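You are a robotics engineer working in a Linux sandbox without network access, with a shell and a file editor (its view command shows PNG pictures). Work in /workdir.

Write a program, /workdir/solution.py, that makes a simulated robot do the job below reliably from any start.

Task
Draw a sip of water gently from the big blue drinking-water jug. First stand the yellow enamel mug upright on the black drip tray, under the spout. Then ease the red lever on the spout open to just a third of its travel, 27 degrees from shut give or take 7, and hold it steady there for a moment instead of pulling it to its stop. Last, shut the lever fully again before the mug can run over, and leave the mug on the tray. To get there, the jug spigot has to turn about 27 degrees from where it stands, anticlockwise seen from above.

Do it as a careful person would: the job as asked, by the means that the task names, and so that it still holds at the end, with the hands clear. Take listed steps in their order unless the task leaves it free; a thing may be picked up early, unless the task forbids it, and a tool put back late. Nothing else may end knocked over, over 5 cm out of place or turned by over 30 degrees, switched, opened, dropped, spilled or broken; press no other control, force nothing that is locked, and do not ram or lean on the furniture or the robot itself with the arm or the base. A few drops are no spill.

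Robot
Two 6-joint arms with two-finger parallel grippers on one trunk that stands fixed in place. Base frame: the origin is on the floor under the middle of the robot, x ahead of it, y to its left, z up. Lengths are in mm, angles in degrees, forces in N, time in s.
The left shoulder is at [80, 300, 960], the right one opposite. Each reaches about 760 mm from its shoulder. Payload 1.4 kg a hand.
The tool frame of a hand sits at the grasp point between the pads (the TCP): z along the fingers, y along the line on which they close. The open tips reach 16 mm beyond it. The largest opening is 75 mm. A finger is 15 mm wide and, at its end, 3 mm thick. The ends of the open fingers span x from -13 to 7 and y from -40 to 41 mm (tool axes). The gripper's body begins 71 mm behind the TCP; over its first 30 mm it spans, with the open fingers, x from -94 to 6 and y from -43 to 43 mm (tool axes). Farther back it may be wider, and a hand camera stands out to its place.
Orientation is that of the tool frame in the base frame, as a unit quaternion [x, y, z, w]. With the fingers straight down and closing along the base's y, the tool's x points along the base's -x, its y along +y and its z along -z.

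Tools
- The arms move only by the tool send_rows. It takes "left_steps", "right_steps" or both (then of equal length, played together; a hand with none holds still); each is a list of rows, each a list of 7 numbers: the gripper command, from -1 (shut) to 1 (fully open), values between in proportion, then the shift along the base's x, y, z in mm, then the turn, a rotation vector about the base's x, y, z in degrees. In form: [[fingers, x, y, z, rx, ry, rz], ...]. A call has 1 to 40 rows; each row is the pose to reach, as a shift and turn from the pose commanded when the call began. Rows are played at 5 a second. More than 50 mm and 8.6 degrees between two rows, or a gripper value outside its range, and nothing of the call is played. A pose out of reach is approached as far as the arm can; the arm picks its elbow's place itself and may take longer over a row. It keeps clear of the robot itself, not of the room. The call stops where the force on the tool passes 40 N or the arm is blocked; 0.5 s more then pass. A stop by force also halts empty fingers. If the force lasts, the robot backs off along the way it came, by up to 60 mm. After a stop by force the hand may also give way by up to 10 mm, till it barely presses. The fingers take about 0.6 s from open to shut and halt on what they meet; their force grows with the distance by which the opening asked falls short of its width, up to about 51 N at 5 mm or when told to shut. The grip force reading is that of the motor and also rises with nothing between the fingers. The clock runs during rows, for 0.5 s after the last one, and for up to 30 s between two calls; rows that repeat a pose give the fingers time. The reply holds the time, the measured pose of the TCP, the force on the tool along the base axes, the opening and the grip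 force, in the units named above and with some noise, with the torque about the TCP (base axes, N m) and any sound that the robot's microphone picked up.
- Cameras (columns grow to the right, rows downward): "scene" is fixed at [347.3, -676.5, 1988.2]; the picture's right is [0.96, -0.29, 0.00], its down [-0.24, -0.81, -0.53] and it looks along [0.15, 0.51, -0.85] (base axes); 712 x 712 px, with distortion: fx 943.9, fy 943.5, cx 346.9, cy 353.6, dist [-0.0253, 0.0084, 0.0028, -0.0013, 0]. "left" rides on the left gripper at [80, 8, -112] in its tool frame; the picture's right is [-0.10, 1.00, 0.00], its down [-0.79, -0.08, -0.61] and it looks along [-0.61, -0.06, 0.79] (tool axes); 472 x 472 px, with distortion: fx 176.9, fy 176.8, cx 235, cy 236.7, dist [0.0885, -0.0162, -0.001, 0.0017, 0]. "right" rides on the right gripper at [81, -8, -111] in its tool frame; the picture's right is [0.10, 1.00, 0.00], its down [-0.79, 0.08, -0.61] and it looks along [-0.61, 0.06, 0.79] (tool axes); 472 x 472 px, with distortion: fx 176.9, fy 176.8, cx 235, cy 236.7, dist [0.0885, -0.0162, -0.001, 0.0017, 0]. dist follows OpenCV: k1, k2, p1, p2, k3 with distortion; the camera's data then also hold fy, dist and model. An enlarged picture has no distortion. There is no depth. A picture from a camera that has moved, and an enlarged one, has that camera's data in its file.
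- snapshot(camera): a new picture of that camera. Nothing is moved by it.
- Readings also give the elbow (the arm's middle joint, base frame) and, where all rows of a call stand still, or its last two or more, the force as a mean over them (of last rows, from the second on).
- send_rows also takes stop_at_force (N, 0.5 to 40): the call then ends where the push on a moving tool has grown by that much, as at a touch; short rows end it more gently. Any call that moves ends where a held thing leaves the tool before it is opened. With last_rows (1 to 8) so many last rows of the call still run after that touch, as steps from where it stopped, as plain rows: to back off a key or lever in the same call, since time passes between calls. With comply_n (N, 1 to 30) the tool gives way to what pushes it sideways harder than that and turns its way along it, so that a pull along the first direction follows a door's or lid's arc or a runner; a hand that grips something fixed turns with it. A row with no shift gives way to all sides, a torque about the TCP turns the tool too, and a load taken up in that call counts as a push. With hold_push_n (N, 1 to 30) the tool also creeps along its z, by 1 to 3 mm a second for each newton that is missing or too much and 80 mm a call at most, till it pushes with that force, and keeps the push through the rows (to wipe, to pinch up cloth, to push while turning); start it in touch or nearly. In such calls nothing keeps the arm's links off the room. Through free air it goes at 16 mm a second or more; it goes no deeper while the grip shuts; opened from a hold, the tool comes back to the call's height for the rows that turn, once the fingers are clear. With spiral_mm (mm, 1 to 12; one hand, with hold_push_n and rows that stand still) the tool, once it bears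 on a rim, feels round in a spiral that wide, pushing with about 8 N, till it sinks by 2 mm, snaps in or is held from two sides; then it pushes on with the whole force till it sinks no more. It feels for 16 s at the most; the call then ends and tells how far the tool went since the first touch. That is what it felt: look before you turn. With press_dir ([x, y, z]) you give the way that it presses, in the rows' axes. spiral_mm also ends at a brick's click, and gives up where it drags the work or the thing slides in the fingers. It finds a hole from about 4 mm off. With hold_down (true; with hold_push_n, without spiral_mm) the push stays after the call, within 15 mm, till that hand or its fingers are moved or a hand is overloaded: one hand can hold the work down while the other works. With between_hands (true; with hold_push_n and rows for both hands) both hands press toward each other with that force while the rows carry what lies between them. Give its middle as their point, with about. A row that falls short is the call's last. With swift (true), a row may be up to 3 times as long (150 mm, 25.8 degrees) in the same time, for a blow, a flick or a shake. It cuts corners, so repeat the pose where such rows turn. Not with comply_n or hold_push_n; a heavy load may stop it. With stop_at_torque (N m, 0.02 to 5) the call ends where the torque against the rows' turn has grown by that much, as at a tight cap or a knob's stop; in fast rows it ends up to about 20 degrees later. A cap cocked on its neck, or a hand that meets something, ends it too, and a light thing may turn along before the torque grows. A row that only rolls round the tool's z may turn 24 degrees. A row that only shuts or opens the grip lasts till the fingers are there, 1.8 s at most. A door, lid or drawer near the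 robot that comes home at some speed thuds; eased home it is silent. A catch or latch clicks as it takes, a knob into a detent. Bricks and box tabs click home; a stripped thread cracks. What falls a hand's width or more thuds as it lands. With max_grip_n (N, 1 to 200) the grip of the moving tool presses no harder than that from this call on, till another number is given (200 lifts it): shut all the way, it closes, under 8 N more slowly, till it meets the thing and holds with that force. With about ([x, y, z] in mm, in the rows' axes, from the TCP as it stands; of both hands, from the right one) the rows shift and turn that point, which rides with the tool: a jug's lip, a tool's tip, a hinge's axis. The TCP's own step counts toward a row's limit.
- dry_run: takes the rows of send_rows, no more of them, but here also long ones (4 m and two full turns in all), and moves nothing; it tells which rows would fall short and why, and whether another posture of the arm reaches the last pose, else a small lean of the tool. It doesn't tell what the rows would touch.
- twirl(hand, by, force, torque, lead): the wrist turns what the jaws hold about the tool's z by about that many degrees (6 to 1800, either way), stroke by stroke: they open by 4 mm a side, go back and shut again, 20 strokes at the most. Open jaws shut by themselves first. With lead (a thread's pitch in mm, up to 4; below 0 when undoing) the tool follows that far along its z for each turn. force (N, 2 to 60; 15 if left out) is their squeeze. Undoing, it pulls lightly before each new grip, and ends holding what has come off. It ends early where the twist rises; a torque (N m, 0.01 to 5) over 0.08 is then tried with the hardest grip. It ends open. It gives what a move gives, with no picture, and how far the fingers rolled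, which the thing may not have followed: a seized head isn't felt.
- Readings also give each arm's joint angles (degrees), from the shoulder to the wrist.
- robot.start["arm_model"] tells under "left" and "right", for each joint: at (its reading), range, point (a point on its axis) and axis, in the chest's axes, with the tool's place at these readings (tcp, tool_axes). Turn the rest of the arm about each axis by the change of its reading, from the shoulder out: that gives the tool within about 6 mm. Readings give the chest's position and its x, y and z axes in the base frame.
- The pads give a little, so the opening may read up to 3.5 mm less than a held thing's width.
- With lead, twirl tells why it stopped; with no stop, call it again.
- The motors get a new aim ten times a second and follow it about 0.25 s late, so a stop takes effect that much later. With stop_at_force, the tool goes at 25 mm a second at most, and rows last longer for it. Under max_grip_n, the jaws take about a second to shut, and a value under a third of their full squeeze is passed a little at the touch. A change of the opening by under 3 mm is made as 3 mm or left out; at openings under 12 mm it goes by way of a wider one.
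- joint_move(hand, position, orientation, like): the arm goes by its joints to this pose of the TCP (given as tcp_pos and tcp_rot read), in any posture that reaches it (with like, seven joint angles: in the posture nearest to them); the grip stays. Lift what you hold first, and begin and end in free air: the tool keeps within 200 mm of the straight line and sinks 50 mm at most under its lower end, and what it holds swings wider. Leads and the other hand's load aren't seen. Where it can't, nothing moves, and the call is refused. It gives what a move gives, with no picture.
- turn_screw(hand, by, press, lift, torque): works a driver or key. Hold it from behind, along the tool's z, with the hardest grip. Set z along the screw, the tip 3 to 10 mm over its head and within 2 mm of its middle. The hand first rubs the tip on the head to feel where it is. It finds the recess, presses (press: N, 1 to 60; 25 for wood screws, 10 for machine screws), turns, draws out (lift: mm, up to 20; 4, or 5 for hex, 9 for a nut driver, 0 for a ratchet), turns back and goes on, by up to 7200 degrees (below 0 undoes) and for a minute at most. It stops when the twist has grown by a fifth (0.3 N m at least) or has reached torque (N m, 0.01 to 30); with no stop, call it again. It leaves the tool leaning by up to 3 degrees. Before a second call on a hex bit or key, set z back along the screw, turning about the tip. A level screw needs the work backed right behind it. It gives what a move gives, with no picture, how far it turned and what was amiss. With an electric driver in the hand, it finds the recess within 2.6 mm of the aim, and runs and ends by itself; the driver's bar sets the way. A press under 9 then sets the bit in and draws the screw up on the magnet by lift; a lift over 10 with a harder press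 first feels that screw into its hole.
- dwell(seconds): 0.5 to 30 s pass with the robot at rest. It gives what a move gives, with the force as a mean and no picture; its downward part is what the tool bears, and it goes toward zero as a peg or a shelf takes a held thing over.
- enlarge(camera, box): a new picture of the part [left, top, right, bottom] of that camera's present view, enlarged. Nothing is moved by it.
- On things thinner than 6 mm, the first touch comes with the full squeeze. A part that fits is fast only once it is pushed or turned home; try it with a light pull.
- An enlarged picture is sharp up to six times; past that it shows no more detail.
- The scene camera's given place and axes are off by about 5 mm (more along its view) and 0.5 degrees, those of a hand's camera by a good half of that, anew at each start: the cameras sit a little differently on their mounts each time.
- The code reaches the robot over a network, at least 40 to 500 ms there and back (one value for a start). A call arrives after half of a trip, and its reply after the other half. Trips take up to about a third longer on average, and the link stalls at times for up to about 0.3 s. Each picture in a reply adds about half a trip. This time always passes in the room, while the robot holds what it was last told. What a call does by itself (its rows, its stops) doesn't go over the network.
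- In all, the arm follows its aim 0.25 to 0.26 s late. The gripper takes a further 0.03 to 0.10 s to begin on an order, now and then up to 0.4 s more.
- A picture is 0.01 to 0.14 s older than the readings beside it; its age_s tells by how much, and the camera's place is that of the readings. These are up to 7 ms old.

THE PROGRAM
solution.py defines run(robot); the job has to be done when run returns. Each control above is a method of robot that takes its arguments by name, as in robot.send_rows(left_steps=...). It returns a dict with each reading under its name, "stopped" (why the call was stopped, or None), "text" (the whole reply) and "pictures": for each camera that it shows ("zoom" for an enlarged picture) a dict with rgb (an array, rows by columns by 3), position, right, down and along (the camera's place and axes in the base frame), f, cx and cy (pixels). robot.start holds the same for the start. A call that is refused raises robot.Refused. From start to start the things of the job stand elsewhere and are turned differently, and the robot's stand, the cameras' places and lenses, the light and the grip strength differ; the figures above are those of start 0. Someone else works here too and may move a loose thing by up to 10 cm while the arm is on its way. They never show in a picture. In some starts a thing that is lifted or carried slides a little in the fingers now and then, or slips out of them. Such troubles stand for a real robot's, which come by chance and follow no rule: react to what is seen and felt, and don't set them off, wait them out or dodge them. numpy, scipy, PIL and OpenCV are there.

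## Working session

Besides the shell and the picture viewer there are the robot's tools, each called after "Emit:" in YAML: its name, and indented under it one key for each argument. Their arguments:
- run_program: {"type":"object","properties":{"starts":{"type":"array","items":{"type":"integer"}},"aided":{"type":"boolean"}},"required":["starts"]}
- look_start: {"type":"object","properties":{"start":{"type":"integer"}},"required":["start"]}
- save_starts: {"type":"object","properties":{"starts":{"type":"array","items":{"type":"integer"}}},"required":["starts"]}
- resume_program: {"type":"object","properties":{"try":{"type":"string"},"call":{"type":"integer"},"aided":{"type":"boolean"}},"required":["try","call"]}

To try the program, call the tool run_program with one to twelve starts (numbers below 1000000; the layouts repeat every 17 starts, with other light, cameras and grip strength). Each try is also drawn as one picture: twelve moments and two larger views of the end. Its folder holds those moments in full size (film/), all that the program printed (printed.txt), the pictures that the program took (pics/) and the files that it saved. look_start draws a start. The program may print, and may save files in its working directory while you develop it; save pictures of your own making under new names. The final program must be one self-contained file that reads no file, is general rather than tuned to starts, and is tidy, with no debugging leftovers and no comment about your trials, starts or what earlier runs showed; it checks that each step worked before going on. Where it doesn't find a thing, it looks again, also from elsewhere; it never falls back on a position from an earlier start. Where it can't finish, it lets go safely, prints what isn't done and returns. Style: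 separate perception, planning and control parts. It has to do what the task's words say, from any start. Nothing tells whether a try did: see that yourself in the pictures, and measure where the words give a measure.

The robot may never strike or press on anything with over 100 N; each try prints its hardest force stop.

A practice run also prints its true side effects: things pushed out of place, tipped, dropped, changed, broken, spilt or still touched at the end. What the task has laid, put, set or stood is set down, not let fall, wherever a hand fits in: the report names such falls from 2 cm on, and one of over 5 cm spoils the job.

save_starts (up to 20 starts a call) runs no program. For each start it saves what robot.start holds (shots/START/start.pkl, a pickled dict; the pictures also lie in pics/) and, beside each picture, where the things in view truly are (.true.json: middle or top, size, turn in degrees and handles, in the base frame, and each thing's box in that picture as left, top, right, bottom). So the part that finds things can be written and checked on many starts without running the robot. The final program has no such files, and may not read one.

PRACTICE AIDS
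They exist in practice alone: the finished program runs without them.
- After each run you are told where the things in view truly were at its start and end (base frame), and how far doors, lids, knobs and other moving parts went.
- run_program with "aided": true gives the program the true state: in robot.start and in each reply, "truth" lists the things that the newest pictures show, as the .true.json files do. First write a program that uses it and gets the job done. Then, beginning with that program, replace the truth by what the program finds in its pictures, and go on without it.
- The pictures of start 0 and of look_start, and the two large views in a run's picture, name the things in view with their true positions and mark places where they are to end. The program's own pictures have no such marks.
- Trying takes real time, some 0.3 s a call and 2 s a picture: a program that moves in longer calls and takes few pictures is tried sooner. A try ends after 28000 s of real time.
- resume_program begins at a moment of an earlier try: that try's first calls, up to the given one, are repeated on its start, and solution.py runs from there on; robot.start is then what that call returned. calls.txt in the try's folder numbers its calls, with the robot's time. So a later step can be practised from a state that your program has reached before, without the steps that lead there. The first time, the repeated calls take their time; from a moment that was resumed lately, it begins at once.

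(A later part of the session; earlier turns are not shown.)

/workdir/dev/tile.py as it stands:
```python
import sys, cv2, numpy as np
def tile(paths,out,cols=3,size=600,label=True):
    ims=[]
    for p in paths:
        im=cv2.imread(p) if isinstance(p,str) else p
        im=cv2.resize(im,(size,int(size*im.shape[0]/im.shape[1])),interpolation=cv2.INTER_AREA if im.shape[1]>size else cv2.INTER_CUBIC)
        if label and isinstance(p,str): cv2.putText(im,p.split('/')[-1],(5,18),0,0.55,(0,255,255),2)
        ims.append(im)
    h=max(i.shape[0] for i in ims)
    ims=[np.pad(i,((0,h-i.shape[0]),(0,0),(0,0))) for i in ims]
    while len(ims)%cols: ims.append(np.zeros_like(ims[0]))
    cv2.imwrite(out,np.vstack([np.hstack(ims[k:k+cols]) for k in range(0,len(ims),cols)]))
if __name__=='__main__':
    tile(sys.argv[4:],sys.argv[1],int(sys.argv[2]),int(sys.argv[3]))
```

Emit:
run_program:
  starts: [212,213,214,215,216,217,218,219,220,221,222,223]

```text
start 212: the program ran to its end; ended at 144 s after 106 calls; force stops 0; side effects: none; picture: runs/029_start212/film.png
truly, at the start (base frame, mm): enamel mug middle [452.0, 90.0, 840.0], turned 97.0 degrees; drip tray top [675.0, -10.0, 804.0], turned -90.0 degrees; jug spigot middle [662.0, -10.0, 1048.0], turned to 0.0 degrees (shut 0.0, open 80.0); burger bun middle [529.0, 355.0, 835.0]; burger bun middle [530.0, 470.0, 835.0]; bread board middle [580.0, 410.0, 807.0], turned -90.0 degrees; corn cob middle [650.0, 355.0, 838.0], turned -90.0 degrees; corn cob middle [650.0, 470.0, 838.0], turned -90.0 degrees; drip tray middle [675.0, -10.0, 806.0], turned -90.0 degrees
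truly, at the end (base frame, mm): enamel mug middle [681.0, 8.0, 844.0], turned 78.0 degrees; drip tray top [675.0, -10.0, 804.0], turned -90.0 degrees; jug spigot middle [662.0, -10.0, 1048.0], turned to -0.0 degrees (shut 0.0, open 80.0); burger bun middle [530.0, 470.0, 835.0]; burger bun middle [529.0, 355.0, 835.0]; bread board middle [580.0, 410.0, 807.0], turned -90.0 degrees; corn cob middle [650.0, 470.0, 838.0], turned -90.0 degrees; corn cob middle [650.0, 355.0, 838.0], turned -90.0 degrees; cream jug middle [580.0, 766.0, 870.0], turned -90.0 degrees
truly, parts that move: jug spigot turns from 0 (shut) to 80 (open) degrees: 0 at the start, 0 to 28 on the way, -0 at the end
Setback: the right hand was stopped: stopped in row 5 (right hand): the held thing left the tool; the commanded pose is now the measured one
Done: a sip is in the mug and the lever is shut.

start 213: the program ran to its end; ended at 218 s after 111 calls; force stops 0; side effects: none; picture: runs/029_start213/film.png
truly, at the start (base frame, mm): enamel mug middle [331.0, 135.0, 840.0], turned -5.0 degrees; drip tray top [475.0, -10.0, 804.0], turned -90.0 degrees; jug spigot middle [462.0, -10.0, 1048.0], turned to 0.0 degrees (shut 0.0, open 80.0); corn cob middle [450.0, 355.0, 838.0], turned -90.0 degrees; burger bun middle [329.0, 355.0, 835.0]; bread board middle [380.0, 410.0, 807.0], turned -90.0 degrees; corn cob middle [450.0, 470.0, 838.0], turned -90.0 degrees; burger bun middle [330.0, 470.0, 835.0]; drip tray middle [475.0, -10.0, 806.0], turned -90.0 degrees
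truly, at the end (base frame, mm): enamel mug middle [491.0, -6.0, 844.0], turned 10.0 degrees; drip tray top [475.0, -10.0, 804.0], turned -90.0 degrees; jug spigot middle [462.0, -10.0, 1048.0], turned to -0.0 degrees (shut 0.0, open 80.0); corn cob middle [450.0, 470.0, 838.0], turned -90.0 degrees; burger bun middle [330.0, 470.0, 835.0]; bread board middle [380.0, 410.0, 807.0], turned -90.0 degrees; corn cob middle [450.0, 355.0, 838.0], turned -90.0 degrees; burger bun middle [329.0, 355.0, 835.0]; ice cream churn middle [670.0, 770.0, 882.0], turned -90.0 degrees
truly, parts that move: jug spigot turns from 0 (shut) to 80 (open) degrees: 0 at the start, 0 to 27.3 on the way, -0 at the end; churn crank turns from 0 (shut) to 360 (open) degrees: 0 at the start, 0 to 0 on the way, 0 at the end; churn lid turns from 0 (shut) to 100 (open) degrees: -0 at the start, -0 to -0 on the way, -0 at the end
Setback: the right hand was stopped: stopped in row 2 (right hand): the held thing left the tool; the commanded pose is now the measured one
Setback: the mug is not where it was expected
Done: a sip is in the mug and the lever is shut.

start 214: the program ran to its end; ended at 108 s after 80 calls; force stops 0; side effects: none; picture: runs/029_start214/film.png
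truly, at the start (base frame, mm): enamel mug middle [518.0, 95.0, 840.0], turned 153.0 degrees; drip tray top [725.0, -10.0, 804.0], turned -90.0 degrees; jug spigot middle [712.0, -10.0, 1048.0], turned to 0.0 degrees (shut 0.0, open 80.0); burger bun middle [579.0, 355.0, 835.0]; burger bun middle [580.0, 470.0, 835.0]; bread board middle [630.0, 410.0, 807.0], turned -90.0 degrees; corn cob middle [700.0, 355.0, 838.0], turned -90.0 degrees; corn cob middle [700.0, 470.0, 838.0], turned -90.0 degrees; drip tray middle [725.0, -10.0, 806.0], turned -90.0 degrees
truly, at the end (base frame, mm): enamel mug middle [715.0, 5.0, 844.0], turned 126.0 degrees; drip tray top [725.0, -10.0, 804.0], turned -90.0 degrees; jug spigot middle [712.0, -10.0, 1048.0], turned to -0.0 degrees (shut 0.0, open 80.0); burger bun middle [580.0, 470.0, 835.0]; burger bun middle [579.0, 355.0, 835.0]; bread board middle [630.0, 410.0, 807.0], turned -90.0 degrees; corn cob middle [700.0, 470.0, 838.0], turned -90.0 degrees; corn cob middle [700.0, 355.0, 838.0], turned -90.0 degrees; cream jug middle [630.0, 766.0, 870.0], turned -90.0 degrees
truly, parts that move: jug spigot turns from 0 (shut) to 80 (open) degrees: 0 at the start, 0 to 27.4 on the way, -0 at the end
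Done: a sip is in the mug and the lever is shut.

start 215: the program ran to its end; ended at 179 s after 106 calls; force stops 0; side effects: none; picture: runs/029_start215/film.png
truly, at the start (base frame, mm): enamel mug middle [552.0, 155.0, 840.0], turned -64.0 degrees; drip tray top [725.0, -10.0, 804.0], turned -90.0 degrees; jug spigot middle [712.0, -10.0, 1048.0], turned to 0.0 degrees (shut 0.0, open 80.0); burger bun middle [579.0, 355.0, 835.0]; burger bun middle [580.0, 470.0, 835.0]; bread board middle [630.0, 410.0, 807.0], turned -90.0 degrees; corn cob middle [700.0, 355.0, 838.0], turned -90.0 degrees; corn cob middle [700.0, 470.0, 838.0], turned -90.0 degrees; drip tray middle [725.0, -10.0, 806.0], turned -90.0 degrees
truly, at the end (base frame, mm): enamel mug middle [730.0, -22.0, 844.0], turned -57.0 degrees; drip tray top [725.0, -10.0, 804.0], turned -90.0 degrees; jug spigot middle [712.0, -10.0, 1048.0], turned to -0.0 degrees (shut 0.0, open 80.0); burger bun middle [580.0, 470.0, 835.0]; burger bun middle [579.0, 355.0, 835.0]; bread board middle [630.0, 410.0, 807.0], turned -90.0 degrees; corn cob middle [700.0, 470.0, 838.0], turned -90.0 degrees; corn cob middle [700.0, 355.0, 838.0], turned -90.0 degrees; cream jug middle [630.0, 766.0, 870.0], turned -90.0 degrees
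truly, parts that move: jug spigot turns from 0 (shut) to 80 (open) degrees: 0 at the start, 0 to 28 on the way, -0 at the end
Setback: the left hand was stopped: stopped in row 5 (left hand): the held thing left the tool; the commanded pose is now the measured one
Done: a sip is in the mug and the lever is shut.

start 216: the program ran to its end; ended at 130 s after 83 calls; force stops 0; side effects: none; picture: runs/029_start216/film.png
truly, at the start (base frame, mm): enamel mug middle [439.0, 167.0, 840.0], turned 126.0 degrees; drip tray top [625.0, -10.0, 804.0], turned -90.0 degrees; jug spigot middle [612.0, -10.0, 1048.0], turned to 0.0 degrees (shut 0.0, open 80.0); burger bun middle [479.0, 355.0, 835.0]; bread board middle [530.0, 410.0, 807.0], turned -90.0 degrees; burger bun middle [480.0, 470.0, 835.0]; corn cob middle [600.0, 355.0, 838.0], turned -90.0 degrees; corn cob middle [600.0, 470.0, 838.0], turned -90.0 degrees; drip tray middle [625.0, -10.0, 806.0], turned -90.0 degrees; egg middle [820.0, 370.0, 821.0], turned -90.0 degrees; egg middle [800.0, 450.0, 821.0], turned -90.0 degrees
truly, at the end (base frame, mm): enamel mug middle [619.0, 8.0, 844.0], turned 110.0 degrees; drip tray top [625.0, -10.0, 804.0], turned -90.0 degrees; jug spigot middle [612.0, -10.0, 1048.0], turned to -0.0 degrees (shut 0.0, open 80.0); burger bun middle [480.0, 470.0, 835.0]; burger bun middle [479.0, 355.0, 835.0]; bread board middle [530.0, 410.0, 807.0], turned -90.0 degrees; corn cob middle [600.0, 470.0, 838.0], turned -90.0 degrees; corn cob middle [600.0, 355.0, 838.0], turned -90.0 degrees; cream jug middle [530.0, 766.0, 870.0], turned -90.0 degrees
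truly, parts that move: jug spigot turns from 0 (shut) to 80 (open) degrees: 0 at the start, 0 to 28.2 on the way, -0 at the end
Done: a sip is in the mug and the lever is shut.

start 217: the program ran to its end; ended at 119 s after 83 calls; force stops 0; side effects: none; picture: runs/029_start217/film.png
truly, at the start (base frame, mm): enamel mug middle [608.0, 151.0, 840.0], turned 1.0 degrees; drip tray top [675.0, -60.0, 804.0], turned -90.0 degrees; jug spigot middle [662.0, -60.0, 1048.0], turned to 0.0 degrees (shut 0.0, open 80.0); burger bun middle [529.0, 305.0, 835.0]; burger bun middle [530.0, 420.0, 835.0]; bread board middle [580.0, 360.0, 807.0], turned -90.0 degrees; corn cob middle [650.0, 305.0, 838.0], turned -90.0 degrees; corn cob middle [650.0, 420.0, 838.0], turned -90.0 degrees; drip tray middle [675.0, -60.0, 806.0], turned -90.0 degrees
truly, at the end (base frame, mm): enamel mug middle [691.0, -66.0, 844.0], turned -17.0 degrees; drip tray top [675.0, -60.0, 804.0], turned -90.0 degrees; jug spigot middle [662.0, -60.0, 1048.0], turned to -0.0 degrees (shut 0.0, open 80.0); burger bun middle [530.0, 420.0, 835.0]; burger bun middle [529.0, 305.0, 835.0]; bread board middle [580.0, 360.0, 807.0], turned -90.0 degrees; corn cob middle [650.0, 420.0, 838.0], turned -90.0 degrees; cream jug middle [580.0, 716.0, 870.0], turned -90.0 degrees; corn cob middle [650.0, 305.0, 838.0], turned -90.0 degrees
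truly, parts that move: jug spigot turns from 0 (shut) to 80 (open) degrees: 0 at the start, 0 to 27.2 on the way, -0 at the end
Done: a sip is in the mug and the lever is shut.

start 218: the program ran to its end; ended at 146 s after 86 calls; force stops 0; side effects: none; picture: runs/029_start218/film.png
truly, at the start (base frame, mm): enamel mug middle [501.0, 169.0, 840.0], turned -167.0 degrees; drip tray top [725.0, -10.0, 804.0], turned -90.0 degrees; jug spigot middle [712.0, -10.0, 1048.0], turned to 0.0 degrees (shut 0.0, open 80.0); burger bun middle [579.0, 355.0, 835.0]; burger bun middle [580.0, 470.0, 835.0]; bread board middle [630.0, 410.0, 807.0], turned -90.0 degrees; corn cob middle [700.0, 355.0, 838.0], turned -90.0 degrees; corn cob middle [700.0, 470.0, 838.0], turned -90.0 degrees; drip tray middle [725.0, -10.0, 806.0], turned -90.0 degrees
truly, at the end (base frame, mm): enamel mug middle [705.0, -14.0, 844.0], turned -171.0 degrees; drip tray top [725.0, -10.0, 804.0], turned -90.0 degrees; jug spigot middle [712.0, -10.0, 1048.0], turned to -0.0 degrees (shut 0.0, open 80.0); burger bun middle [580.0, 470.0, 835.0]; burger bun middle [579.0, 355.0, 835.0]; bread board middle [630.0, 410.0, 807.0], turned -90.0 degrees; corn cob middle [700.0, 470.0, 838.0], turned -90.0 degrees; corn cob middle [700.0, 355.0, 838.0], turned -90.0 degrees; cream jug middle [630.0, 766.0, 870.0], turned -90.0 degrees
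truly, parts that move: jug spigot turns from 0 (shut) to 80 (open) degrees: 0 at the start, 0 to 27.4 on the way, -0 at the end
Done: a sip is in the mug and the lever is shut.

start 219: the program ran to its end; ended at 105 s after 71 calls; force stops 0; side effects: none; picture: runs/029_start219/film.png
truly, at the start (base frame, mm): enamel mug middle [477.0, 173.0, 840.0], turned 80.0 degrees; drip tray top [575.0, -10.0, 804.0], turned -90.0 degrees; jug spigot middle [562.0, -10.0, 1048.0], turned to 0.0 degrees (shut 0.0, open 80.0); burger bun middle [429.0, 355.0, 835.0]; bread board middle [480.0, 410.0, 807.0], turned -90.0 degrees; corn cob middle [550.0, 355.0, 838.0], turned -90.0 degrees; burger bun middle [430.0, 470.0, 835.0]; corn cob middle [550.0, 470.0, 838.0], turned -90.0 degrees; drip tray middle [575.0, -10.0, 806.0], turned -90.0 degrees; egg middle [770.0, 370.0, 821.0], turned -90.0 degrees
truly, at the end (base frame, mm): enamel mug middle [574.0, 11.0, 844.0], turned 91.0 degrees; drip tray top [575.0, -10.0, 804.0], turned -90.0 degrees; jug spigot middle [562.0, -10.0, 1048.0], turned to -0.0 degrees (shut 0.0, open 80.0); burger bun middle [430.0, 470.0, 835.0]; burger bun middle [429.0, 355.0, 835.0]; bread board middle [480.0, 410.0, 807.0], turned -90.0 degrees; corn cob middle [550.0, 470.0, 838.0], turned -90.0 degrees; corn cob middle [550.0, 355.0, 838.0], turned -90.0 degrees; cream jug middle [480.0, 766.0, 870.0], turned -90.0 degrees
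truly, parts that move: jug spigot turns from 0 (shut) to 80 (open) degrees: 0 at the start, 0 to 27.2 on the way, -0 at the end
Done: a sip is in the mug and the lever is shut.

start 220: the program ran to its end; ended at 117 s after 91 calls; force stops 0; side effects: none; picture: runs/029_start220/film.png
truly, at the start (base frame, mm): enamel mug middle [488.0, 198.0, 840.0], turned 89.0 degrees; drip tray top [725.0, -10.0, 804.0], turned -90.0 degrees; jug spigot middle [712.0, -10.0, 1048.0], turned to 0.0 degrees (shut 0.0, open 80.0); burger bun middle [579.0, 355.0, 835.0]; burger bun middle [580.0, 470.0, 835.0]; bread board middle [630.0, 410.0, 807.0], turned -90.0 degrees; corn cob middle [700.0, 355.0, 838.0], turned -90.0 degrees; corn cob middle [700.0, 470.0, 838.0], turned -90.0 degrees; drip tray middle [725.0, -10.0, 806.0], turned -90.0 degrees
truly, at the end (base frame, mm): enamel mug middle [732.0, 5.0, 844.0], turned 64.0 degrees; drip tray top [725.0, -10.0, 804.0], turned -90.0 degrees; jug spigot middle [712.0, -10.0, 1048.0], turned to -0.0 degrees (shut 0.0, open 80.0); burger bun middle [580.0, 470.0, 835.0]; burger bun middle [579.0, 355.0, 835.0]; bread board middle [630.0, 410.0, 807.0], turned -90.0 degrees; corn cob middle [700.0, 470.0, 838.0], turned -90.0 degrees; corn cob middle [700.0, 355.0, 838.0], turned -90.0 degrees; cream jug middle [630.0, 766.0, 870.0], turned -90.0 degrees
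truly, parts that move: jug spigot turns from 0 (shut) to 80 (open) degrees: 0 at the start, 0 to 27.7 on the way, -0 at the end
Done: a sip is in the mug and the lever is shut.

start 221: the program ran to its end; ended at 147 s after 87 calls; force stops 0; side effects: none; picture: runs/029_start221/film.png
truly, at the start (base frame, mm): enamel mug middle [586.0, 124.0, 840.0], turned -74.0 degrees; drip tray top [725.0, -60.0, 804.0], turned -90.0 degrees; jug spigot middle [712.0, -60.0, 1048.0], turned to 0.0 degrees (shut 0.0, open 80.0); burger bun middle [579.0, 305.0, 835.0]; burger bun middle [580.0, 420.0, 835.0]; bread board middle [630.0, 360.0, 807.0], turned -90.0 degrees; corn cob middle [700.0, 305.0, 838.0], turned -90.0 degrees; corn cob middle [700.0, 420.0, 838.0], turned -90.0 degrees; drip tray middle [725.0, -60.0, 806.0], turned -90.0 degrees
truly, at the end (base frame, mm): enamel mug middle [719.0, -83.0, 844.0], turned -90.0 degrees; drip tray top [725.0, -60.0, 804.0], turned -90.0 degrees; jug spigot middle [712.0, -60.0, 1048.0], turned to -0.0 degrees (shut 0.0, open 80.0); burger bun middle [580.0, 420.0, 835.0]; burger bun middle [579.0, 305.0, 835.0]; bread board middle [630.0, 360.0, 807.0], turned -90.0 degrees; corn cob middle [700.0, 420.0, 838.0], turned -90.0 degrees; cream jug middle [630.0, 716.0, 870.0], turned -90.0 degrees; corn cob middle [700.0, 305.0, 838.0], turned -90.0 degrees
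truly, parts that move: jug spigot turns from 0 (shut) to 80 (open) degrees: 0 at the start, 0 to 27.5 on the way, -0 at the end
Done: a sip is in the mug and the lever is shut.

start 222: the program ran to its end; ended at 118 s after 75 calls; force stops 0; side effects: none; picture: runs/029_start222/film.png
truly, at the start (base frame, mm): enamel mug middle [507.0, 108.0, 840.0], turned -121.0 degrees; drip tray top [675.0, -10.0, 804.0], turned -90.0 degrees; jug spigot middle [662.0, -10.0, 1048.0], turned to 0.0 degrees (shut 0.0, open 80.0); burger bun middle [529.0, 355.0, 835.0]; burger bun middle [530.0, 470.0, 835.0]; bread board middle [580.0, 410.0, 807.0], turned -90.0 degrees; corn cob middle [650.0, 470.0, 838.0], turned -90.0 degrees; drip tray middle [675.0, -10.0, 806.0], turned -90.0 degrees
truly, at the end (base frame, mm): enamel mug middle [669.0, -31.0, 844.0], turned -108.0 degrees; drip tray top [675.0, -10.0, 804.0], turned -90.0 degrees; jug spigot middle [662.0, -10.0, 1048.0], turned to -0.0 degrees (shut 0.0, open 80.0); burger bun middle [529.0, 355.0, 835.0]; bread board middle [580.0, 410.0, 807.0], turned -90.0 degrees
truly, parts that move: jug spigot turns from 0 (shut) to 80 (open) degrees: 0 at the start, 0 to 27.9 on the way, -0 at the end
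Done: a sip is in the mug and the lever is shut.

start 223: the program ran to its end; ended at 101 s after 71 calls; force stops 0; side effects: none; picture: runs/029_start223/film.png
truly, at the start (base frame, mm): enamel mug middle [496.0, 131.0, 840.0], turned 128.0 degrees; drip tray top [675.0, 40.0, 804.0], turned -90.0 degrees; jug spigot middle [662.0, 40.0, 1048.0], turned to 0.0 degrees (shut 0.0, open 80.0); burger bun middle [529.0, 405.0, 835.0]; bread board middle [580.0, 460.0, 807.0], turned -90.0 degrees; burger bun middle [530.0, 520.0, 835.0]; corn cob middle [650.0, 405.0, 838.0], turned -90.0 degrees; corn cob middle [650.0, 520.0, 838.0], turned -90.0 degrees; drip tray middle [675.0, 40.0, 806.0], turned -90.0 degrees
truly, at the end (base frame, mm): enamel mug middle [675.0, 50.0, 844.0], turned 115.0 degrees; drip tray top [675.0, 40.0, 804.0], turned -90.0 degrees; jug spigot middle [662.0, 40.0, 1048.0], turned to -0.0 degrees (shut 0.0, open 80.0); burger bun middle [530.0, 520.0, 835.0]; burger bun middle [529.0, 405.0, 835.0]; bread board middle [580.0, 460.0, 807.0], turned -90.0 degrees; corn cob middle [650.0, 520.0, 838.0], turned -90.0 degrees; corn cob middle [650.0, 405.0, 838.0], turned -90.0 degrees; cream jug middle [580.0, 816.0, 870.0], turned -90.0 degrees
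truly, parts that move: jug spigot turns from 0 (shut) to 80 (open) degrees: 0 at the start, 0 to 28.6 on the way, -0 at the end
Done: a sip is in the mug and the lever is shut.
```

```bash
cd /workdir; python3 - <<'E'
import numpy as np
E=[(212,681,8,78,675,-10),(213,491,-6,10,475,-10),(214,715,5,126,725,-10),(215,730,-22,-57,725,-10),(216,619,8,110,625,-10),(217,691,-66,-17,675,-60),(218,705,-14,-171,725,-10),(219,574,11,91,575,-10),(220,732,5,64,725,-10),(221,719,-83,-90,725,-60),(222,669,-31,-108,675,-10),(223,675,50,115,675,40)]
print([(k,round(float(np.hypot(x-19.5*np.cos(np.radians(a))-tx,y-19.5*np.sin(np.radians(a))-ty)),1)) for k,x,y,a,tx,ty in E])
E
python3 dev/tile.py /tmp/t.png 3 480 $(ls runs/029_start213/pics/*_scene.png | head -9)
```

```text
[(212, 2.2), (213, 3.3), (214, 1.7), (215, 7.1), (216, 0.7), (217, 2.7), (218, 1.2), (219, 1.6), (220, 3.0), (221, 6.9), (222, 2.5), (223, 11.3)]
```

View /workdir/runs/029_start213/film.png

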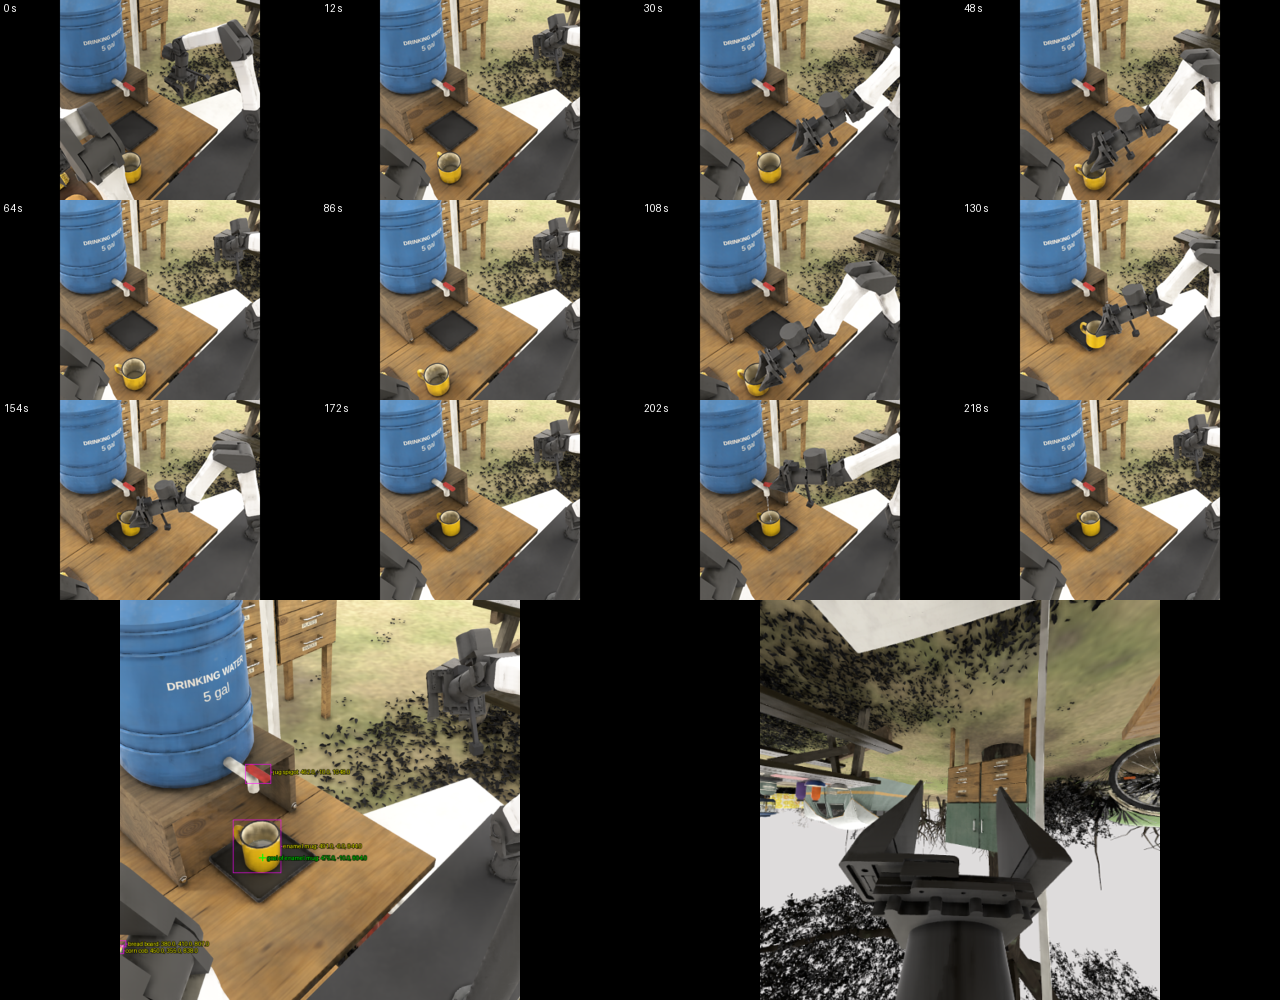

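View /tmp/t.png

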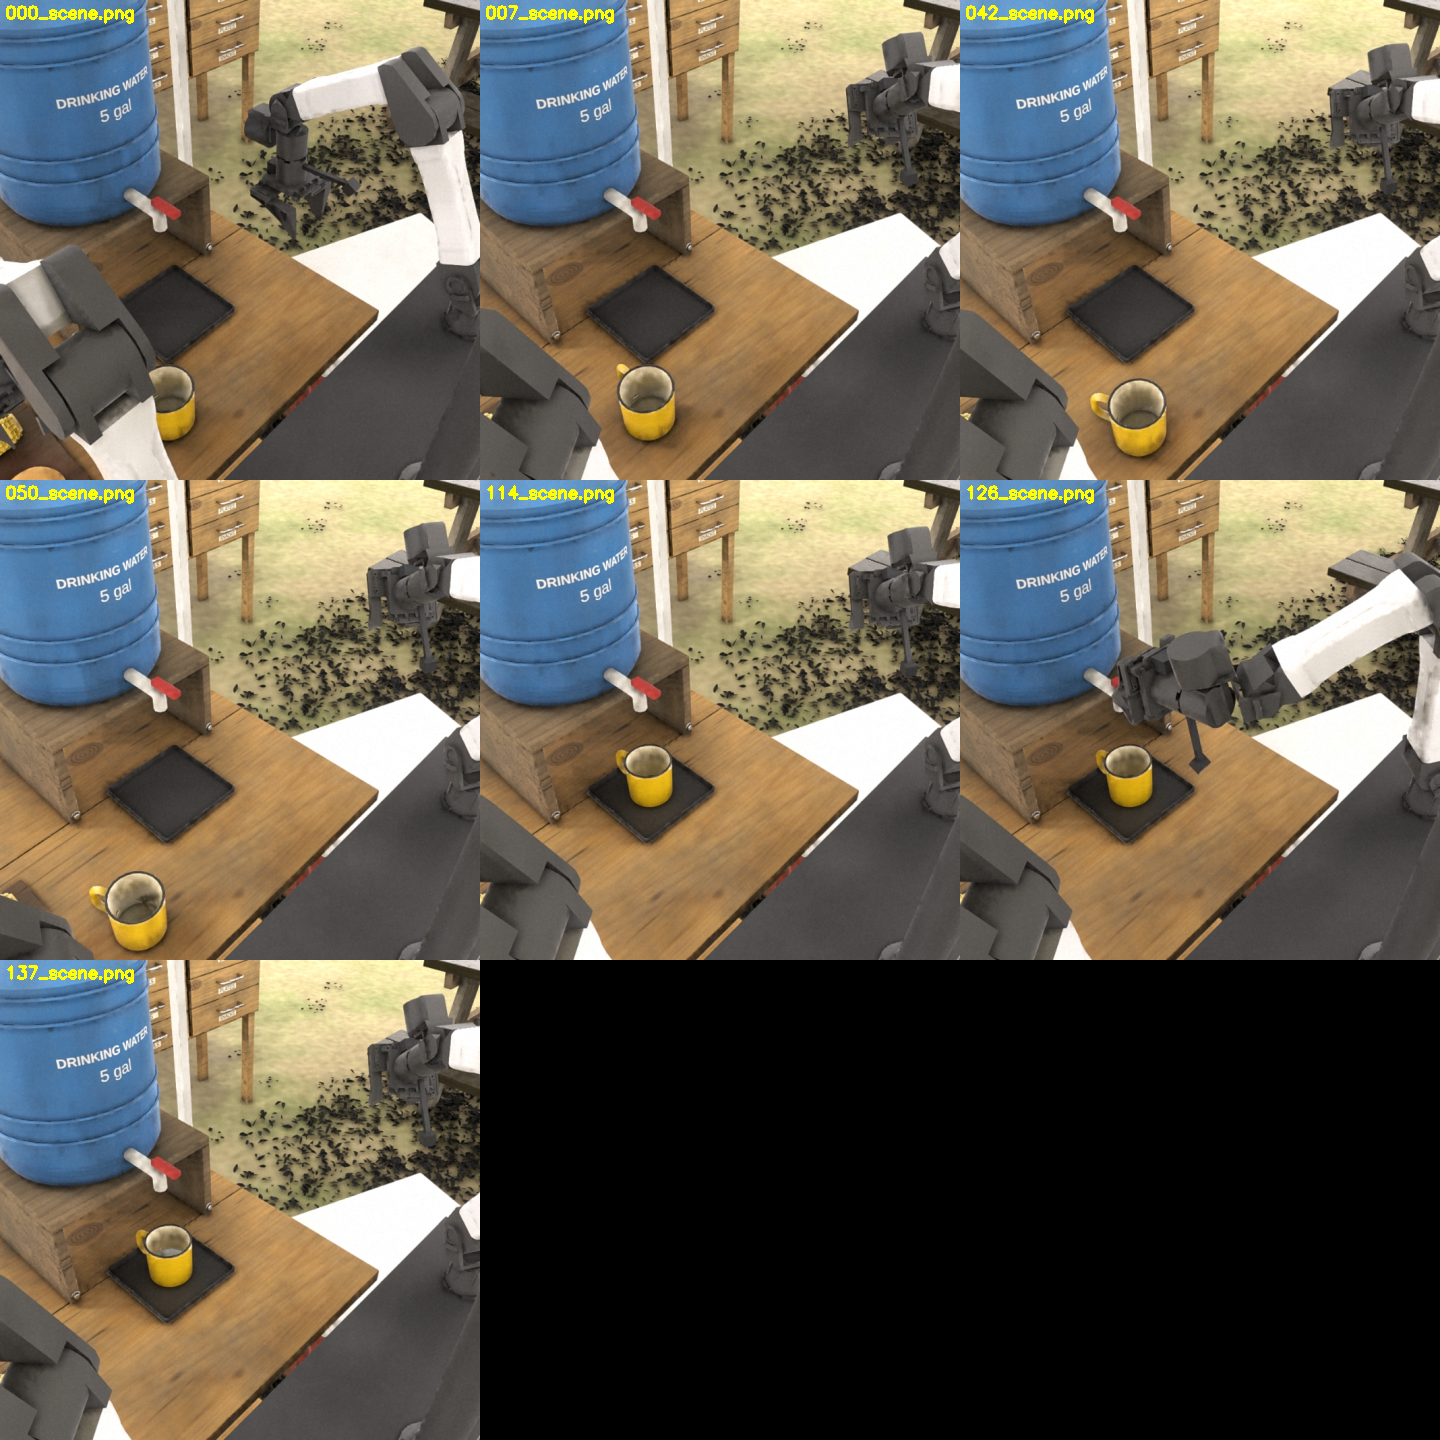

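```bash
cd /workdir
cmp solution.py dev/solution_v3.py && echo same
```

```text
same
```

Emit:
run_program:
  starts: [224,225,226,227,228,229,230,231,232,233,234,235]

```text
start 224: the program ran to its end; ended at 139 s after 79 calls; force stops 0; side effects: none; picture: runs/030_start224/film.png
truly, at the start (base frame, mm): enamel mug middle [615.0, 235.0, 840.0], turned 106.0 degrees; drip tray top [675.0, 40.0, 804.0], turned -90.0 degrees; jug spigot middle [662.0, 40.0, 1048.0], turned to 0.0 degrees (shut 0.0, open 80.0); burger bun middle [529.0, 405.0, 835.0]; bread board middle [580.0, 460.0, 807.0], turned -90.0 degrees; burger bun middle [530.0, 520.0, 835.0]; corn cob middle [650.0, 405.0, 838.0], turned -90.0 degrees; corn cob middle [650.0, 520.0, 838.0], turned -90.0 degrees; drip tray middle [675.0, 40.0, 806.0], turned -90.0 degrees
truly, at the end (base frame, mm): enamel mug middle [677.0, 52.0, 844.0], turned 88.0 degrees; drip tray top [675.0, 40.0, 804.0], turned -90.0 degrees; jug spigot middle [662.0, 40.0, 1048.0], turned to -0.0 degrees (shut 0.0, open 80.0); burger bun middle [530.0, 520.0, 835.0]; burger bun middle [529.0, 405.0, 835.0]; bread board middle [580.0, 460.0, 807.0], turned -90.0 degrees; corn cob middle [650.0, 520.0, 838.0], turned -90.0 degrees; corn cob middle [650.0, 405.0, 838.0], turned -90.0 degrees
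truly, parts that move: jug spigot turns from 0 (shut) to 80 (open) degrees: 0 at the start, 0 to 27.7 on the way, -0 at the end
Setback: the mug is not where it was expected
Done: a sip is in the mug and the lever is shut.

start 225: the program ran to its end; ended at 135 s after 97 calls; force stops 0; side effects: none; picture: runs/030_start225/film.png
truly, at the start (base frame, mm): enamel mug middle [267.0, 80.0, 840.0], turned 156.0 degrees; drip tray top [475.0, -10.0, 804.0], turned -90.0 degrees; jug spigot middle [462.0, -10.0, 1048.0], turned to 0.0 degrees (shut 0.0, open 80.0); corn cob middle [450.0, 355.0, 838.0], turned -90.0 degrees; burger bun middle [329.0, 355.0, 835.0]; bread board middle [380.0, 410.0, 807.0], turned -90.0 degrees; corn cob middle [450.0, 470.0, 838.0], turned -90.0 degrees; burger bun middle [330.0, 470.0, 835.0]; egg middle [670.0, 370.0, 821.0], turned -90.0 degrees; egg middle [650.0, 450.0, 821.0], turned -90.0 degrees; drip tray middle [475.0, -10.0, 806.0], turned -90.0 degrees; enamel bowl middle [800.0, 370.0, 828.0], turned 121.0 degrees
truly, at the end (base frame, mm): enamel mug middle [462.0, 7.0, 844.0], turned 117.0 degrees; drip tray top [486.0, -11.0, 804.0], turned -91.0 degrees; jug spigot middle [462.0, -10.0, 1048.0], turned to -0.0 degrees (shut 0.0, open 80.0); burger bun middle [330.0, 470.0, 835.0]; corn cob middle [450.0, 470.0, 838.0], turned -90.0 degrees; burger bun middle [329.0, 355.0, 835.0]; bread board middle [380.0, 410.0, 807.0], turned -90.0 degrees; corn cob middle [450.0, 355.0, 838.0], turned -90.0 degrees; egg middle [650.0, 450.0, 821.0], turned -90.0 degrees; egg middle [670.0, 370.0, 821.0], turned -90.0 degrees
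truly, parts that move: jug spigot turns from 0 (shut) to 80 (open) degrees: 0 at the start, 0 to 27.9 on the way, -0 at the end; churn crank turns from 0 (shut) to 360 (open) degrees: 0 at the start, 0 to 0 on the way, 0 at the end; churn lid turns from 0 (shut) to 100 (open) degrees: -0 at the start, -0 to -0 on the way, -0 at the end; water jug flip cap turns from 0 (shut) to 120 (open) degrees: -0 at the start, -0 to -0 on the way, -0 at the end
Setback: the right hand was stopped: stopped in row 7 (right hand): the held thing left the tool; the commanded pose is now the measured one
Done: a sip is in the mug and the lever is shut.

start 226: the program ran to its end; ended at 106 s after 80 calls; force stops 0; side effects: none; picture: runs/030_start226/film.png
truly, at the start (base frame, mm): enamel mug middle [580.0, 107.0, 840.0], turned -105.0 degrees; drip tray top [625.0, -60.0, 804.0], turned -90.0 degrees; jug spigot middle [612.0, -60.0, 1048.0], turned to 0.0 degrees (shut 0.0, open 80.0); burger bun middle [479.0, 305.0, 835.0]; burger bun middle [480.0, 420.0, 835.0]; bread board middle [530.0, 360.0, 807.0], turned -90.0 degrees; corn cob middle [600.0, 305.0, 838.0], turned -90.0 degrees; corn cob middle [600.0, 420.0, 838.0], turned -90.0 degrees; drip tray middle [625.0, -60.0, 806.0], turned -90.0 degrees; egg middle [800.0, 400.0, 821.0], turned -90.0 degrees; egg middle [820.0, 320.0, 821.0], turned -90.0 degrees
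truly, at the end (base frame, mm): enamel mug middle [616.0, -78.0, 844.0], turned -103.0 degrees; drip tray top [625.0, -60.0, 804.0], turned -90.0 degrees; jug spigot middle [612.0, -60.0, 1048.0], turned to -0.0 degrees (shut 0.0, open 80.0); burger bun middle [480.0, 420.0, 835.0]; burger bun middle [479.0, 305.0, 835.0]; bread board middle [530.0, 360.0, 807.0], turned -90.0 degrees; corn cob middle [600.0, 420.0, 838.0], turned -90.0 degrees; corn cob middle [600.0, 305.0, 838.0], turned -90.0 degrees
truly, parts that move: jug spigot turns from 0 (shut) to 80 (open) degrees: 0 at the start, 0 to 27.6 on the way, -0 at the end
Done: a sip is in the mug and the lever is shut.

start 227: the program ran to its end; ended at 107 s after 79 calls; force stops 0; side effects: none; picture: runs/030_start227/film.png
truly, at the start (base frame, mm): enamel mug middle [486.0, 73.0, 840.0], turned 151.0 degrees; drip tray top [675.0, -10.0, 804.0], turned -90.0 degrees; jug spigot middle [662.0, -10.0, 1048.0], turned to 0.0 degrees (shut 0.0, open 80.0); burger bun middle [529.0, 355.0, 835.0]; burger bun middle [530.0, 470.0, 835.0]; bread board middle [580.0, 410.0, 807.0], turned -90.0 degrees; corn cob middle [650.0, 355.0, 838.0], turned -90.0 degrees; corn cob middle [650.0, 470.0, 838.0], turned -90.0 degrees; drip tray middle [675.0, -10.0, 806.0], turned -90.0 degrees
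truly, at the end (base frame, mm): enamel mug middle [657.0, -1.0, 844.0], turned 151.0 degrees; drip tray top [675.0, -10.0, 804.0], turned -90.0 degrees; jug spigot middle [662.0, -10.0, 1048.0], turned to -0.0 degrees (shut 0.0, open 80.0); burger bun middle [529.0, 355.0, 835.0]; bread board middle [580.0, 410.0, 807.0], turned -90.0 degrees; corn cob middle [650.0, 355.0, 838.0], turned -90.0 degrees
truly, parts that move: jug spigot turns from 0 (shut) to 80 (open) degrees: 0 at the start, 0 to 28.2 on the way, -0 at the end
Done: a sip is in the mug and the lever is shut.

start 228: the program ran to its end; ended at 101 s after 75 calls; force stops 0; side effects: none; picture: runs/030_start228/film.png
truly, at the start (base frame, mm): enamel mug middle [411.0, 63.0, 840.0], turned 158.0 degrees; drip tray top [625.0, -10.0, 804.0], turned -90.0 degrees; jug spigot middle [612.0, -10.0, 1048.0], turned to 0.0 degrees (shut 0.0, open 80.0); burger bun middle [479.0, 355.0, 835.0]; bread board middle [530.0, 410.0, 807.0], turned -90.0 degrees; burger bun middle [480.0, 470.0, 835.0]; corn cob middle [600.0, 355.0, 838.0], turned -90.0 degrees; corn cob middle [600.0, 470.0, 838.0], turned -90.0 degrees; drip tray middle [625.0, -10.0, 806.0], turned -90.0 degrees
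truly, at the end (base frame, mm): enamel mug middle [605.0, 0.0, 844.0], turned 134.0 degrees; drip tray top [625.0, -10.0, 804.0], turned -90.0 degrees; jug spigot middle [612.0, -10.0, 1048.0], turned to -0.0 degrees (shut 0.0, open 80.0); burger bun middle [480.0, 470.0, 835.0]; burger bun middle [479.0, 355.0, 835.0]; bread board middle [530.0, 410.0, 807.0], turned -90.0 degrees; corn cob middle [600.0, 470.0, 838.0], turned -90.0 degrees; corn cob middle [600.0, 355.0, 838.0], turned -90.0 degrees
truly, parts that move: jug spigot turns from 0 (shut) to 80 (open) degrees: 0 at the start, 0 to 27.5 on the way, -0 at the end
Done: a sip is in the mug and the lever is shut.

start 229: the program ran to its end; ended at 113 s after 78 calls; force stops 0; side effects: none; picture: runs/030_start229/film.png
truly, at the start (base frame, mm): enamel mug middle [452.0, 90.0, 840.0], turned 97.0 degrees; drip tray top [675.0, -10.0, 804.0], turned -90.0 degrees; jug spigot middle [662.0, -10.0, 1048.0], turned to 0.0 degrees (shut 0.0, open 80.0); burger bun middle [529.0, 355.0, 835.0]; burger bun middle [530.0, 470.0, 835.0]; bread board middle [580.0, 410.0, 807.0], turned -90.0 degrees; corn cob middle [650.0, 355.0, 838.0], turned -90.0 degrees; corn cob middle [650.0, 470.0, 838.0], turned -90.0 degrees; drip tray middle [675.0, -10.0, 806.0], turned -90.0 degrees
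truly, at the end (base frame, mm): enamel mug middle [681.0, 8.0, 844.0], turned 79.0 degrees; drip tray top [675.0, -10.0, 804.0], turned -90.0 degrees; jug spigot middle [662.0, -10.0, 1048.0], turned to -0.0 degrees (shut 0.0, open 80.0); burger bun middle [530.0, 470.0, 835.0]; burger bun middle [529.0, 355.0, 835.0]; bread board middle [580.0, 410.0, 807.0], turned -90.0 degrees; corn cob middle [650.0, 470.0, 838.0], turned -90.0 degrees; corn cob middle [650.0, 355.0, 838.0], turned -90.0 degrees; cream jug middle [580.0, 766.0, 870.0], turned -90.0 degrees
truly, parts that move: jug spigot turns from 0 (shut) to 80 (open) degrees: 0 at the start, 0 to 28.5 on the way, -0 at the end; water jug flip cap turns from 0 (shut) to 120 (open) degrees: -0 at the start, -0 to -0 on the way, -0 at the end
Done: a sip is in the mug and the lever is shut.

start 230: the program ran to its end; ended at 161 s after 97 calls; force stops 0; side effects: none; picture: runs/030_start230/film.png
truly, at the start (base frame, mm): enamel mug middle [331.0, 135.0, 840.0], turned -5.0 degrees; drip tray top [475.0, -10.0, 804.0], turned -90.0 degrees; jug spigot middle [462.0, -10.0, 1048.0], turned to 0.0 degrees (shut 0.0, open 80.0); corn cob middle [450.0, 355.0, 838.0], turned -90.0 degrees; burger bun middle [329.0, 355.0, 835.0]; bread board middle [380.0, 410.0, 807.0], turned -90.0 degrees; corn cob middle [450.0, 470.0, 838.0], turned -90.0 degrees; burger bun middle [330.0, 470.0, 835.0]; drip tray middle [475.0, -10.0, 806.0], turned -90.0 degrees
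truly, at the end (base frame, mm): enamel mug middle [494.0, -15.0, 844.0], turned -25.0 degrees; drip tray top [475.0, -10.0, 804.0], turned -90.0 degrees; jug spigot middle [462.0, -10.0, 1048.0], turned to -0.0 degrees (shut 0.0, open 80.0); burger bun middle [330.0, 470.0, 835.0]; corn cob middle [450.0, 470.0, 838.0], turned -90.0 degrees; burger bun middle [329.0, 355.0, 835.0]; bread board middle [380.0, 410.0, 807.0], turned -90.0 degrees; corn cob middle [450.0, 355.0, 838.0], turned -90.0 degrees
truly, parts that move: jug spigot turns from 0 (shut) to 80 (open) degrees: 0 at the start, 0 to 27.5 on the way, -0 at the end; churn crank turns from 0 (shut) to 360 (open) degrees: 0 at the start, 0 to 0 on the way, 0 at the end; churn lid turns from 0 (shut) to 100 (open) degrees: -0 at the start, -0 to -0 on the way, -0 at the end; water jug flip cap turns from 0 (shut) to 120 (open) degrees: -0 at the start, -0 to -0 on the way, -0 at the end
Done: a sip is in the mug and the lever is shut.

start 231: the program ran to its end; ended at 118 s after 80 calls; force stops 0; side effects: none; picture: runs/030_start231/film.png
truly, at the start (base frame, mm): enamel mug middle [518.0, 95.0, 840.0], turned 153.0 degrees; drip tray top [725.0, -10.0, 804.0], turned -90.0 degrees; jug spigot middle [712.0, -10.0, 1048.0], turned to 0.0 degrees (shut 0.0, open 80.0); burger bun middle [579.0, 355.0, 835.0]; burger bun middle [580.0, 470.0, 835.0]; bread board middle [630.0, 410.0, 807.0], turned -90.0 degrees; corn cob middle [700.0, 355.0, 838.0], turned -90.0 degrees; corn cob middle [700.0, 470.0, 838.0], turned -90.0 degrees; drip tray middle [725.0, -10.0, 806.0], turned -90.0 degrees
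truly, at the end (base frame, mm): enamel mug middle [708.0, -5.0, 844.0], turned 155.0 degrees; drip tray top [725.0, -10.0, 804.0], turned -90.0 degrees; jug spigot middle [712.0, -10.0, 1048.0], turned to -0.0 degrees (shut 0.0, open 80.0); burger bun middle [580.0, 470.0, 835.0]; burger bun middle [579.0, 355.0, 835.0]; bread board middle [630.0, 410.0, 807.0], turned -90.0 degrees; corn cob middle [700.0, 470.0, 838.0], turned -90.0 degrees; corn cob middle [700.0, 355.0, 838.0], turned -90.0 degrees; cream jug middle [630.0, 766.0, 870.0], turned -90.0 degrees
truly, parts that move: jug spigot turns from 0 (shut) to 80 (open) degrees: 0 at the start, 0 to 27.5 on the way, -0 at the end; water jug flip cap turns from 0 (shut) to 120 (open) degrees: -0 at the start, -0 to -0 on the way, -0 at the end
Done: a sip is in the mug and the lever is shut.

start 232: the program ran to its end; ended at 140 s after 77 calls; force stops 0; side effects: none; picture: runs/030_start232/film.png
truly, at the start (base frame, mm): enamel mug middle [552.0, 155.0, 840.0], turned -64.0 degrees; drip tray top [725.0, -10.0, 804.0], turned -90.0 degrees; jug spigot middle [712.0, -10.0, 1048.0], turned to 0.0 degrees (shut 0.0, open 80.0); burger bun middle [579.0, 355.0, 835.0]; burger bun middle [580.0, 470.0, 835.0]; bread board middle [630.0, 410.0, 807.0], turned -90.0 degrees; corn cob middle [700.0, 355.0, 838.0], turned -90.0 degrees; corn cob middle [700.0, 470.0, 838.0], turned -90.0 degrees; drip tray middle [725.0, -10.0, 806.0], turned -90.0 degrees
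truly, at the end (base frame, mm): enamel mug middle [727.0, -18.0, 844.0], turned -60.0 degrees; drip tray top [725.0, -10.0, 804.0], turned -90.0 degrees; jug spigot middle [712.0, -10.0, 1048.0], turned to -0.0 degrees (shut 0.0, open 80.0); burger bun middle [580.0, 470.0, 835.0]; burger bun middle [579.0, 355.0, 835.0]; bread board middle [630.0, 410.0, 807.0], turned -90.0 degrees; corn cob middle [700.0, 470.0, 838.0], turned -90.0 degrees; corn cob middle [700.0, 355.0, 838.0], turned -90.0 degrees; cream jug middle [630.0, 766.0, 870.0], turned -90.0 degrees
truly, parts that move: jug spigot turns from 0 (shut) to 80 (open) degrees: 0 at the start, 0 to 27.2 on the way, -0 at the end
Done: a sip is in the mug and the lever is shut.

start 233: the program ran to its end; ended at 169 s after 104 calls; force stops 0; side effects: none; picture: runs/030_start233/film.png
truly, at the start (base frame, mm): enamel mug middle [439.0, 167.0, 840.0], turned 126.0 degrees; drip tray top [625.0, -10.0, 804.0], turned -90.0 degrees; jug spigot middle [612.0, -10.0, 1048.0], turned to 0.0 degrees (shut 0.0, open 80.0); burger bun middle [479.0, 355.0, 835.0]; bread board middle [530.0, 410.0, 807.0], turned -90.0 degrees; burger bun middle [480.0, 470.0, 835.0]; corn cob middle [600.0, 355.0, 838.0], turned -90.0 degrees; corn cob middle [600.0, 470.0, 838.0], turned -90.0 degrees; drip tray middle [625.0, -10.0, 806.0], turned -90.0 degrees; egg middle [820.0, 370.0, 821.0], turned -90.0 degrees; egg middle [800.0, 450.0, 821.0], turned -90.0 degrees
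truly, at the end (base frame, mm): enamel mug middle [621.0, 10.0, 844.0], turned 108.0 degrees; drip tray top [625.0, -10.0, 804.0], turned -90.0 degrees; jug spigot middle [612.0, -10.0, 1048.0], turned to -0.0 degrees (shut 0.0, open 80.0); burger bun middle [480.0, 470.0, 835.0]; burger bun middle [479.0, 355.0, 835.0]; bread board middle [530.0, 410.0, 807.0], turned -90.0 degrees; corn cob middle [600.0, 470.0, 838.0], turned -90.0 degrees; corn cob middle [600.0, 355.0, 838.0], turned -90.0 degrees; cream jug middle [530.0, 766.0, 870.0], turned -90.0 degrees
truly, parts that move: jug spigot turns from 0 (shut) to 80 (open) degrees: 0 at the start, 0 to 28.1 on the way, -0 at the end
Setback: the right hand was stopped: stopped in row 1 (right hand): the held thing left the tool; the commanded pose is now the measured one
Done: a sip is in the mug and the lever is shut.

start 234: the program ran to its end; ended at 135 s after 75 calls; force stops 0; side effects: none; picture: runs/030_start234/film.png
truly, at the start (base frame, mm): enamel mug middle [608.0, 151.0, 840.0], turned 1.0 degrees; drip tray top [675.0, -60.0, 804.0], turned -90.0 degrees; jug spigot middle [662.0, -60.0, 1048.0], turned to 0.0 degrees (shut 0.0, open 80.0); burger bun middle [529.0, 305.0, 835.0]; burger bun middle [530.0, 420.0, 835.0]; bread board middle [580.0, 360.0, 807.0], turned -90.0 degrees; corn cob middle [650.0, 305.0, 838.0], turned -90.0 degrees; corn cob middle [650.0, 420.0, 838.0], turned -90.0 degrees; drip tray middle [675.0, -60.0, 806.0], turned -90.0 degrees
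truly, at the end (base frame, mm): enamel mug middle [694.0, -69.0, 844.0], turned -19.0 degrees; drip tray top [675.0, -60.0, 804.0], turned -90.0 degrees; jug spigot middle [662.0, -60.0, 1048.0], turned to -0.0 degrees (shut 0.0, open 80.0); burger bun middle [530.0, 420.0, 835.0]; burger bun middle [529.0, 305.0, 835.0]; bread board middle [580.0, 360.0, 807.0], turned -90.0 degrees; corn cob middle [650.0, 420.0, 838.0], turned -90.0 degrees; cream jug middle [580.0, 716.0, 870.0], turned -90.0 degrees; corn cob middle [650.0, 305.0, 838.0], turned -90.0 degrees
truly, parts that move: jug spigot turns from 0 (shut) to 80 (open) degrees: 0 at the start, 0 to 27.1 on the way, -0 at the end
Done: a sip is in the mug and the lever is shut.

start 235: the program ran to its end; ended at 110 s after 84 calls; force stops 0; side effects: none; picture: runs/030_start235/film.png
truly, at the start (base frame, mm): enamel mug middle [501.0, 169.0, 840.0], turned -167.0 degrees; drip tray top [725.0, -10.0, 804.0], turned -90.0 degrees; jug spigot middle [712.0, -10.0, 1048.0], turned to 0.0 degrees (shut 0.0, open 80.0); burger bun middle [579.0, 355.0, 835.0]; burger bun middle [580.0, 470.0, 835.0]; bread board middle [630.0, 410.0, 807.0], turned -90.0 degrees; corn cob middle [700.0, 355.0, 838.0], turned -90.0 degrees; corn cob middle [700.0, 470.0, 838.0], turned -90.0 degrees; drip tray middle [725.0, -10.0, 806.0], turned -90.0 degrees
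truly, at the end (base frame, mm): enamel mug middle [708.0, -14.0, 844.0], turned 178.0 degrees; drip tray top [725.0, -10.0, 804.0], turned -90.0 degrees; jug spigot middle [712.0, -10.0, 1048.0], turned to -0.0 degrees (shut 0.0, open 80.0); burger bun middle [580.0, 470.0, 835.0]; burger bun middle [579.0, 355.0, 835.0]; bread board middle [630.0, 410.0, 807.0], turned -90.0 degrees; corn cob middle [700.0, 470.0, 838.0], turned -90.0 degrees; corn cob middle [700.0, 355.0, 838.0], turned -90.0 degrees; cream jug middle [630.0, 766.0, 870.0], turned -90.0 degrees
truly, parts that move: jug spigot turns from 0 (shut) to 80 (open) degrees: 0 at the start, 0 to 27.7 on the way, -0 at the end
Done: a sip is in the mug and the lever is shut.
```

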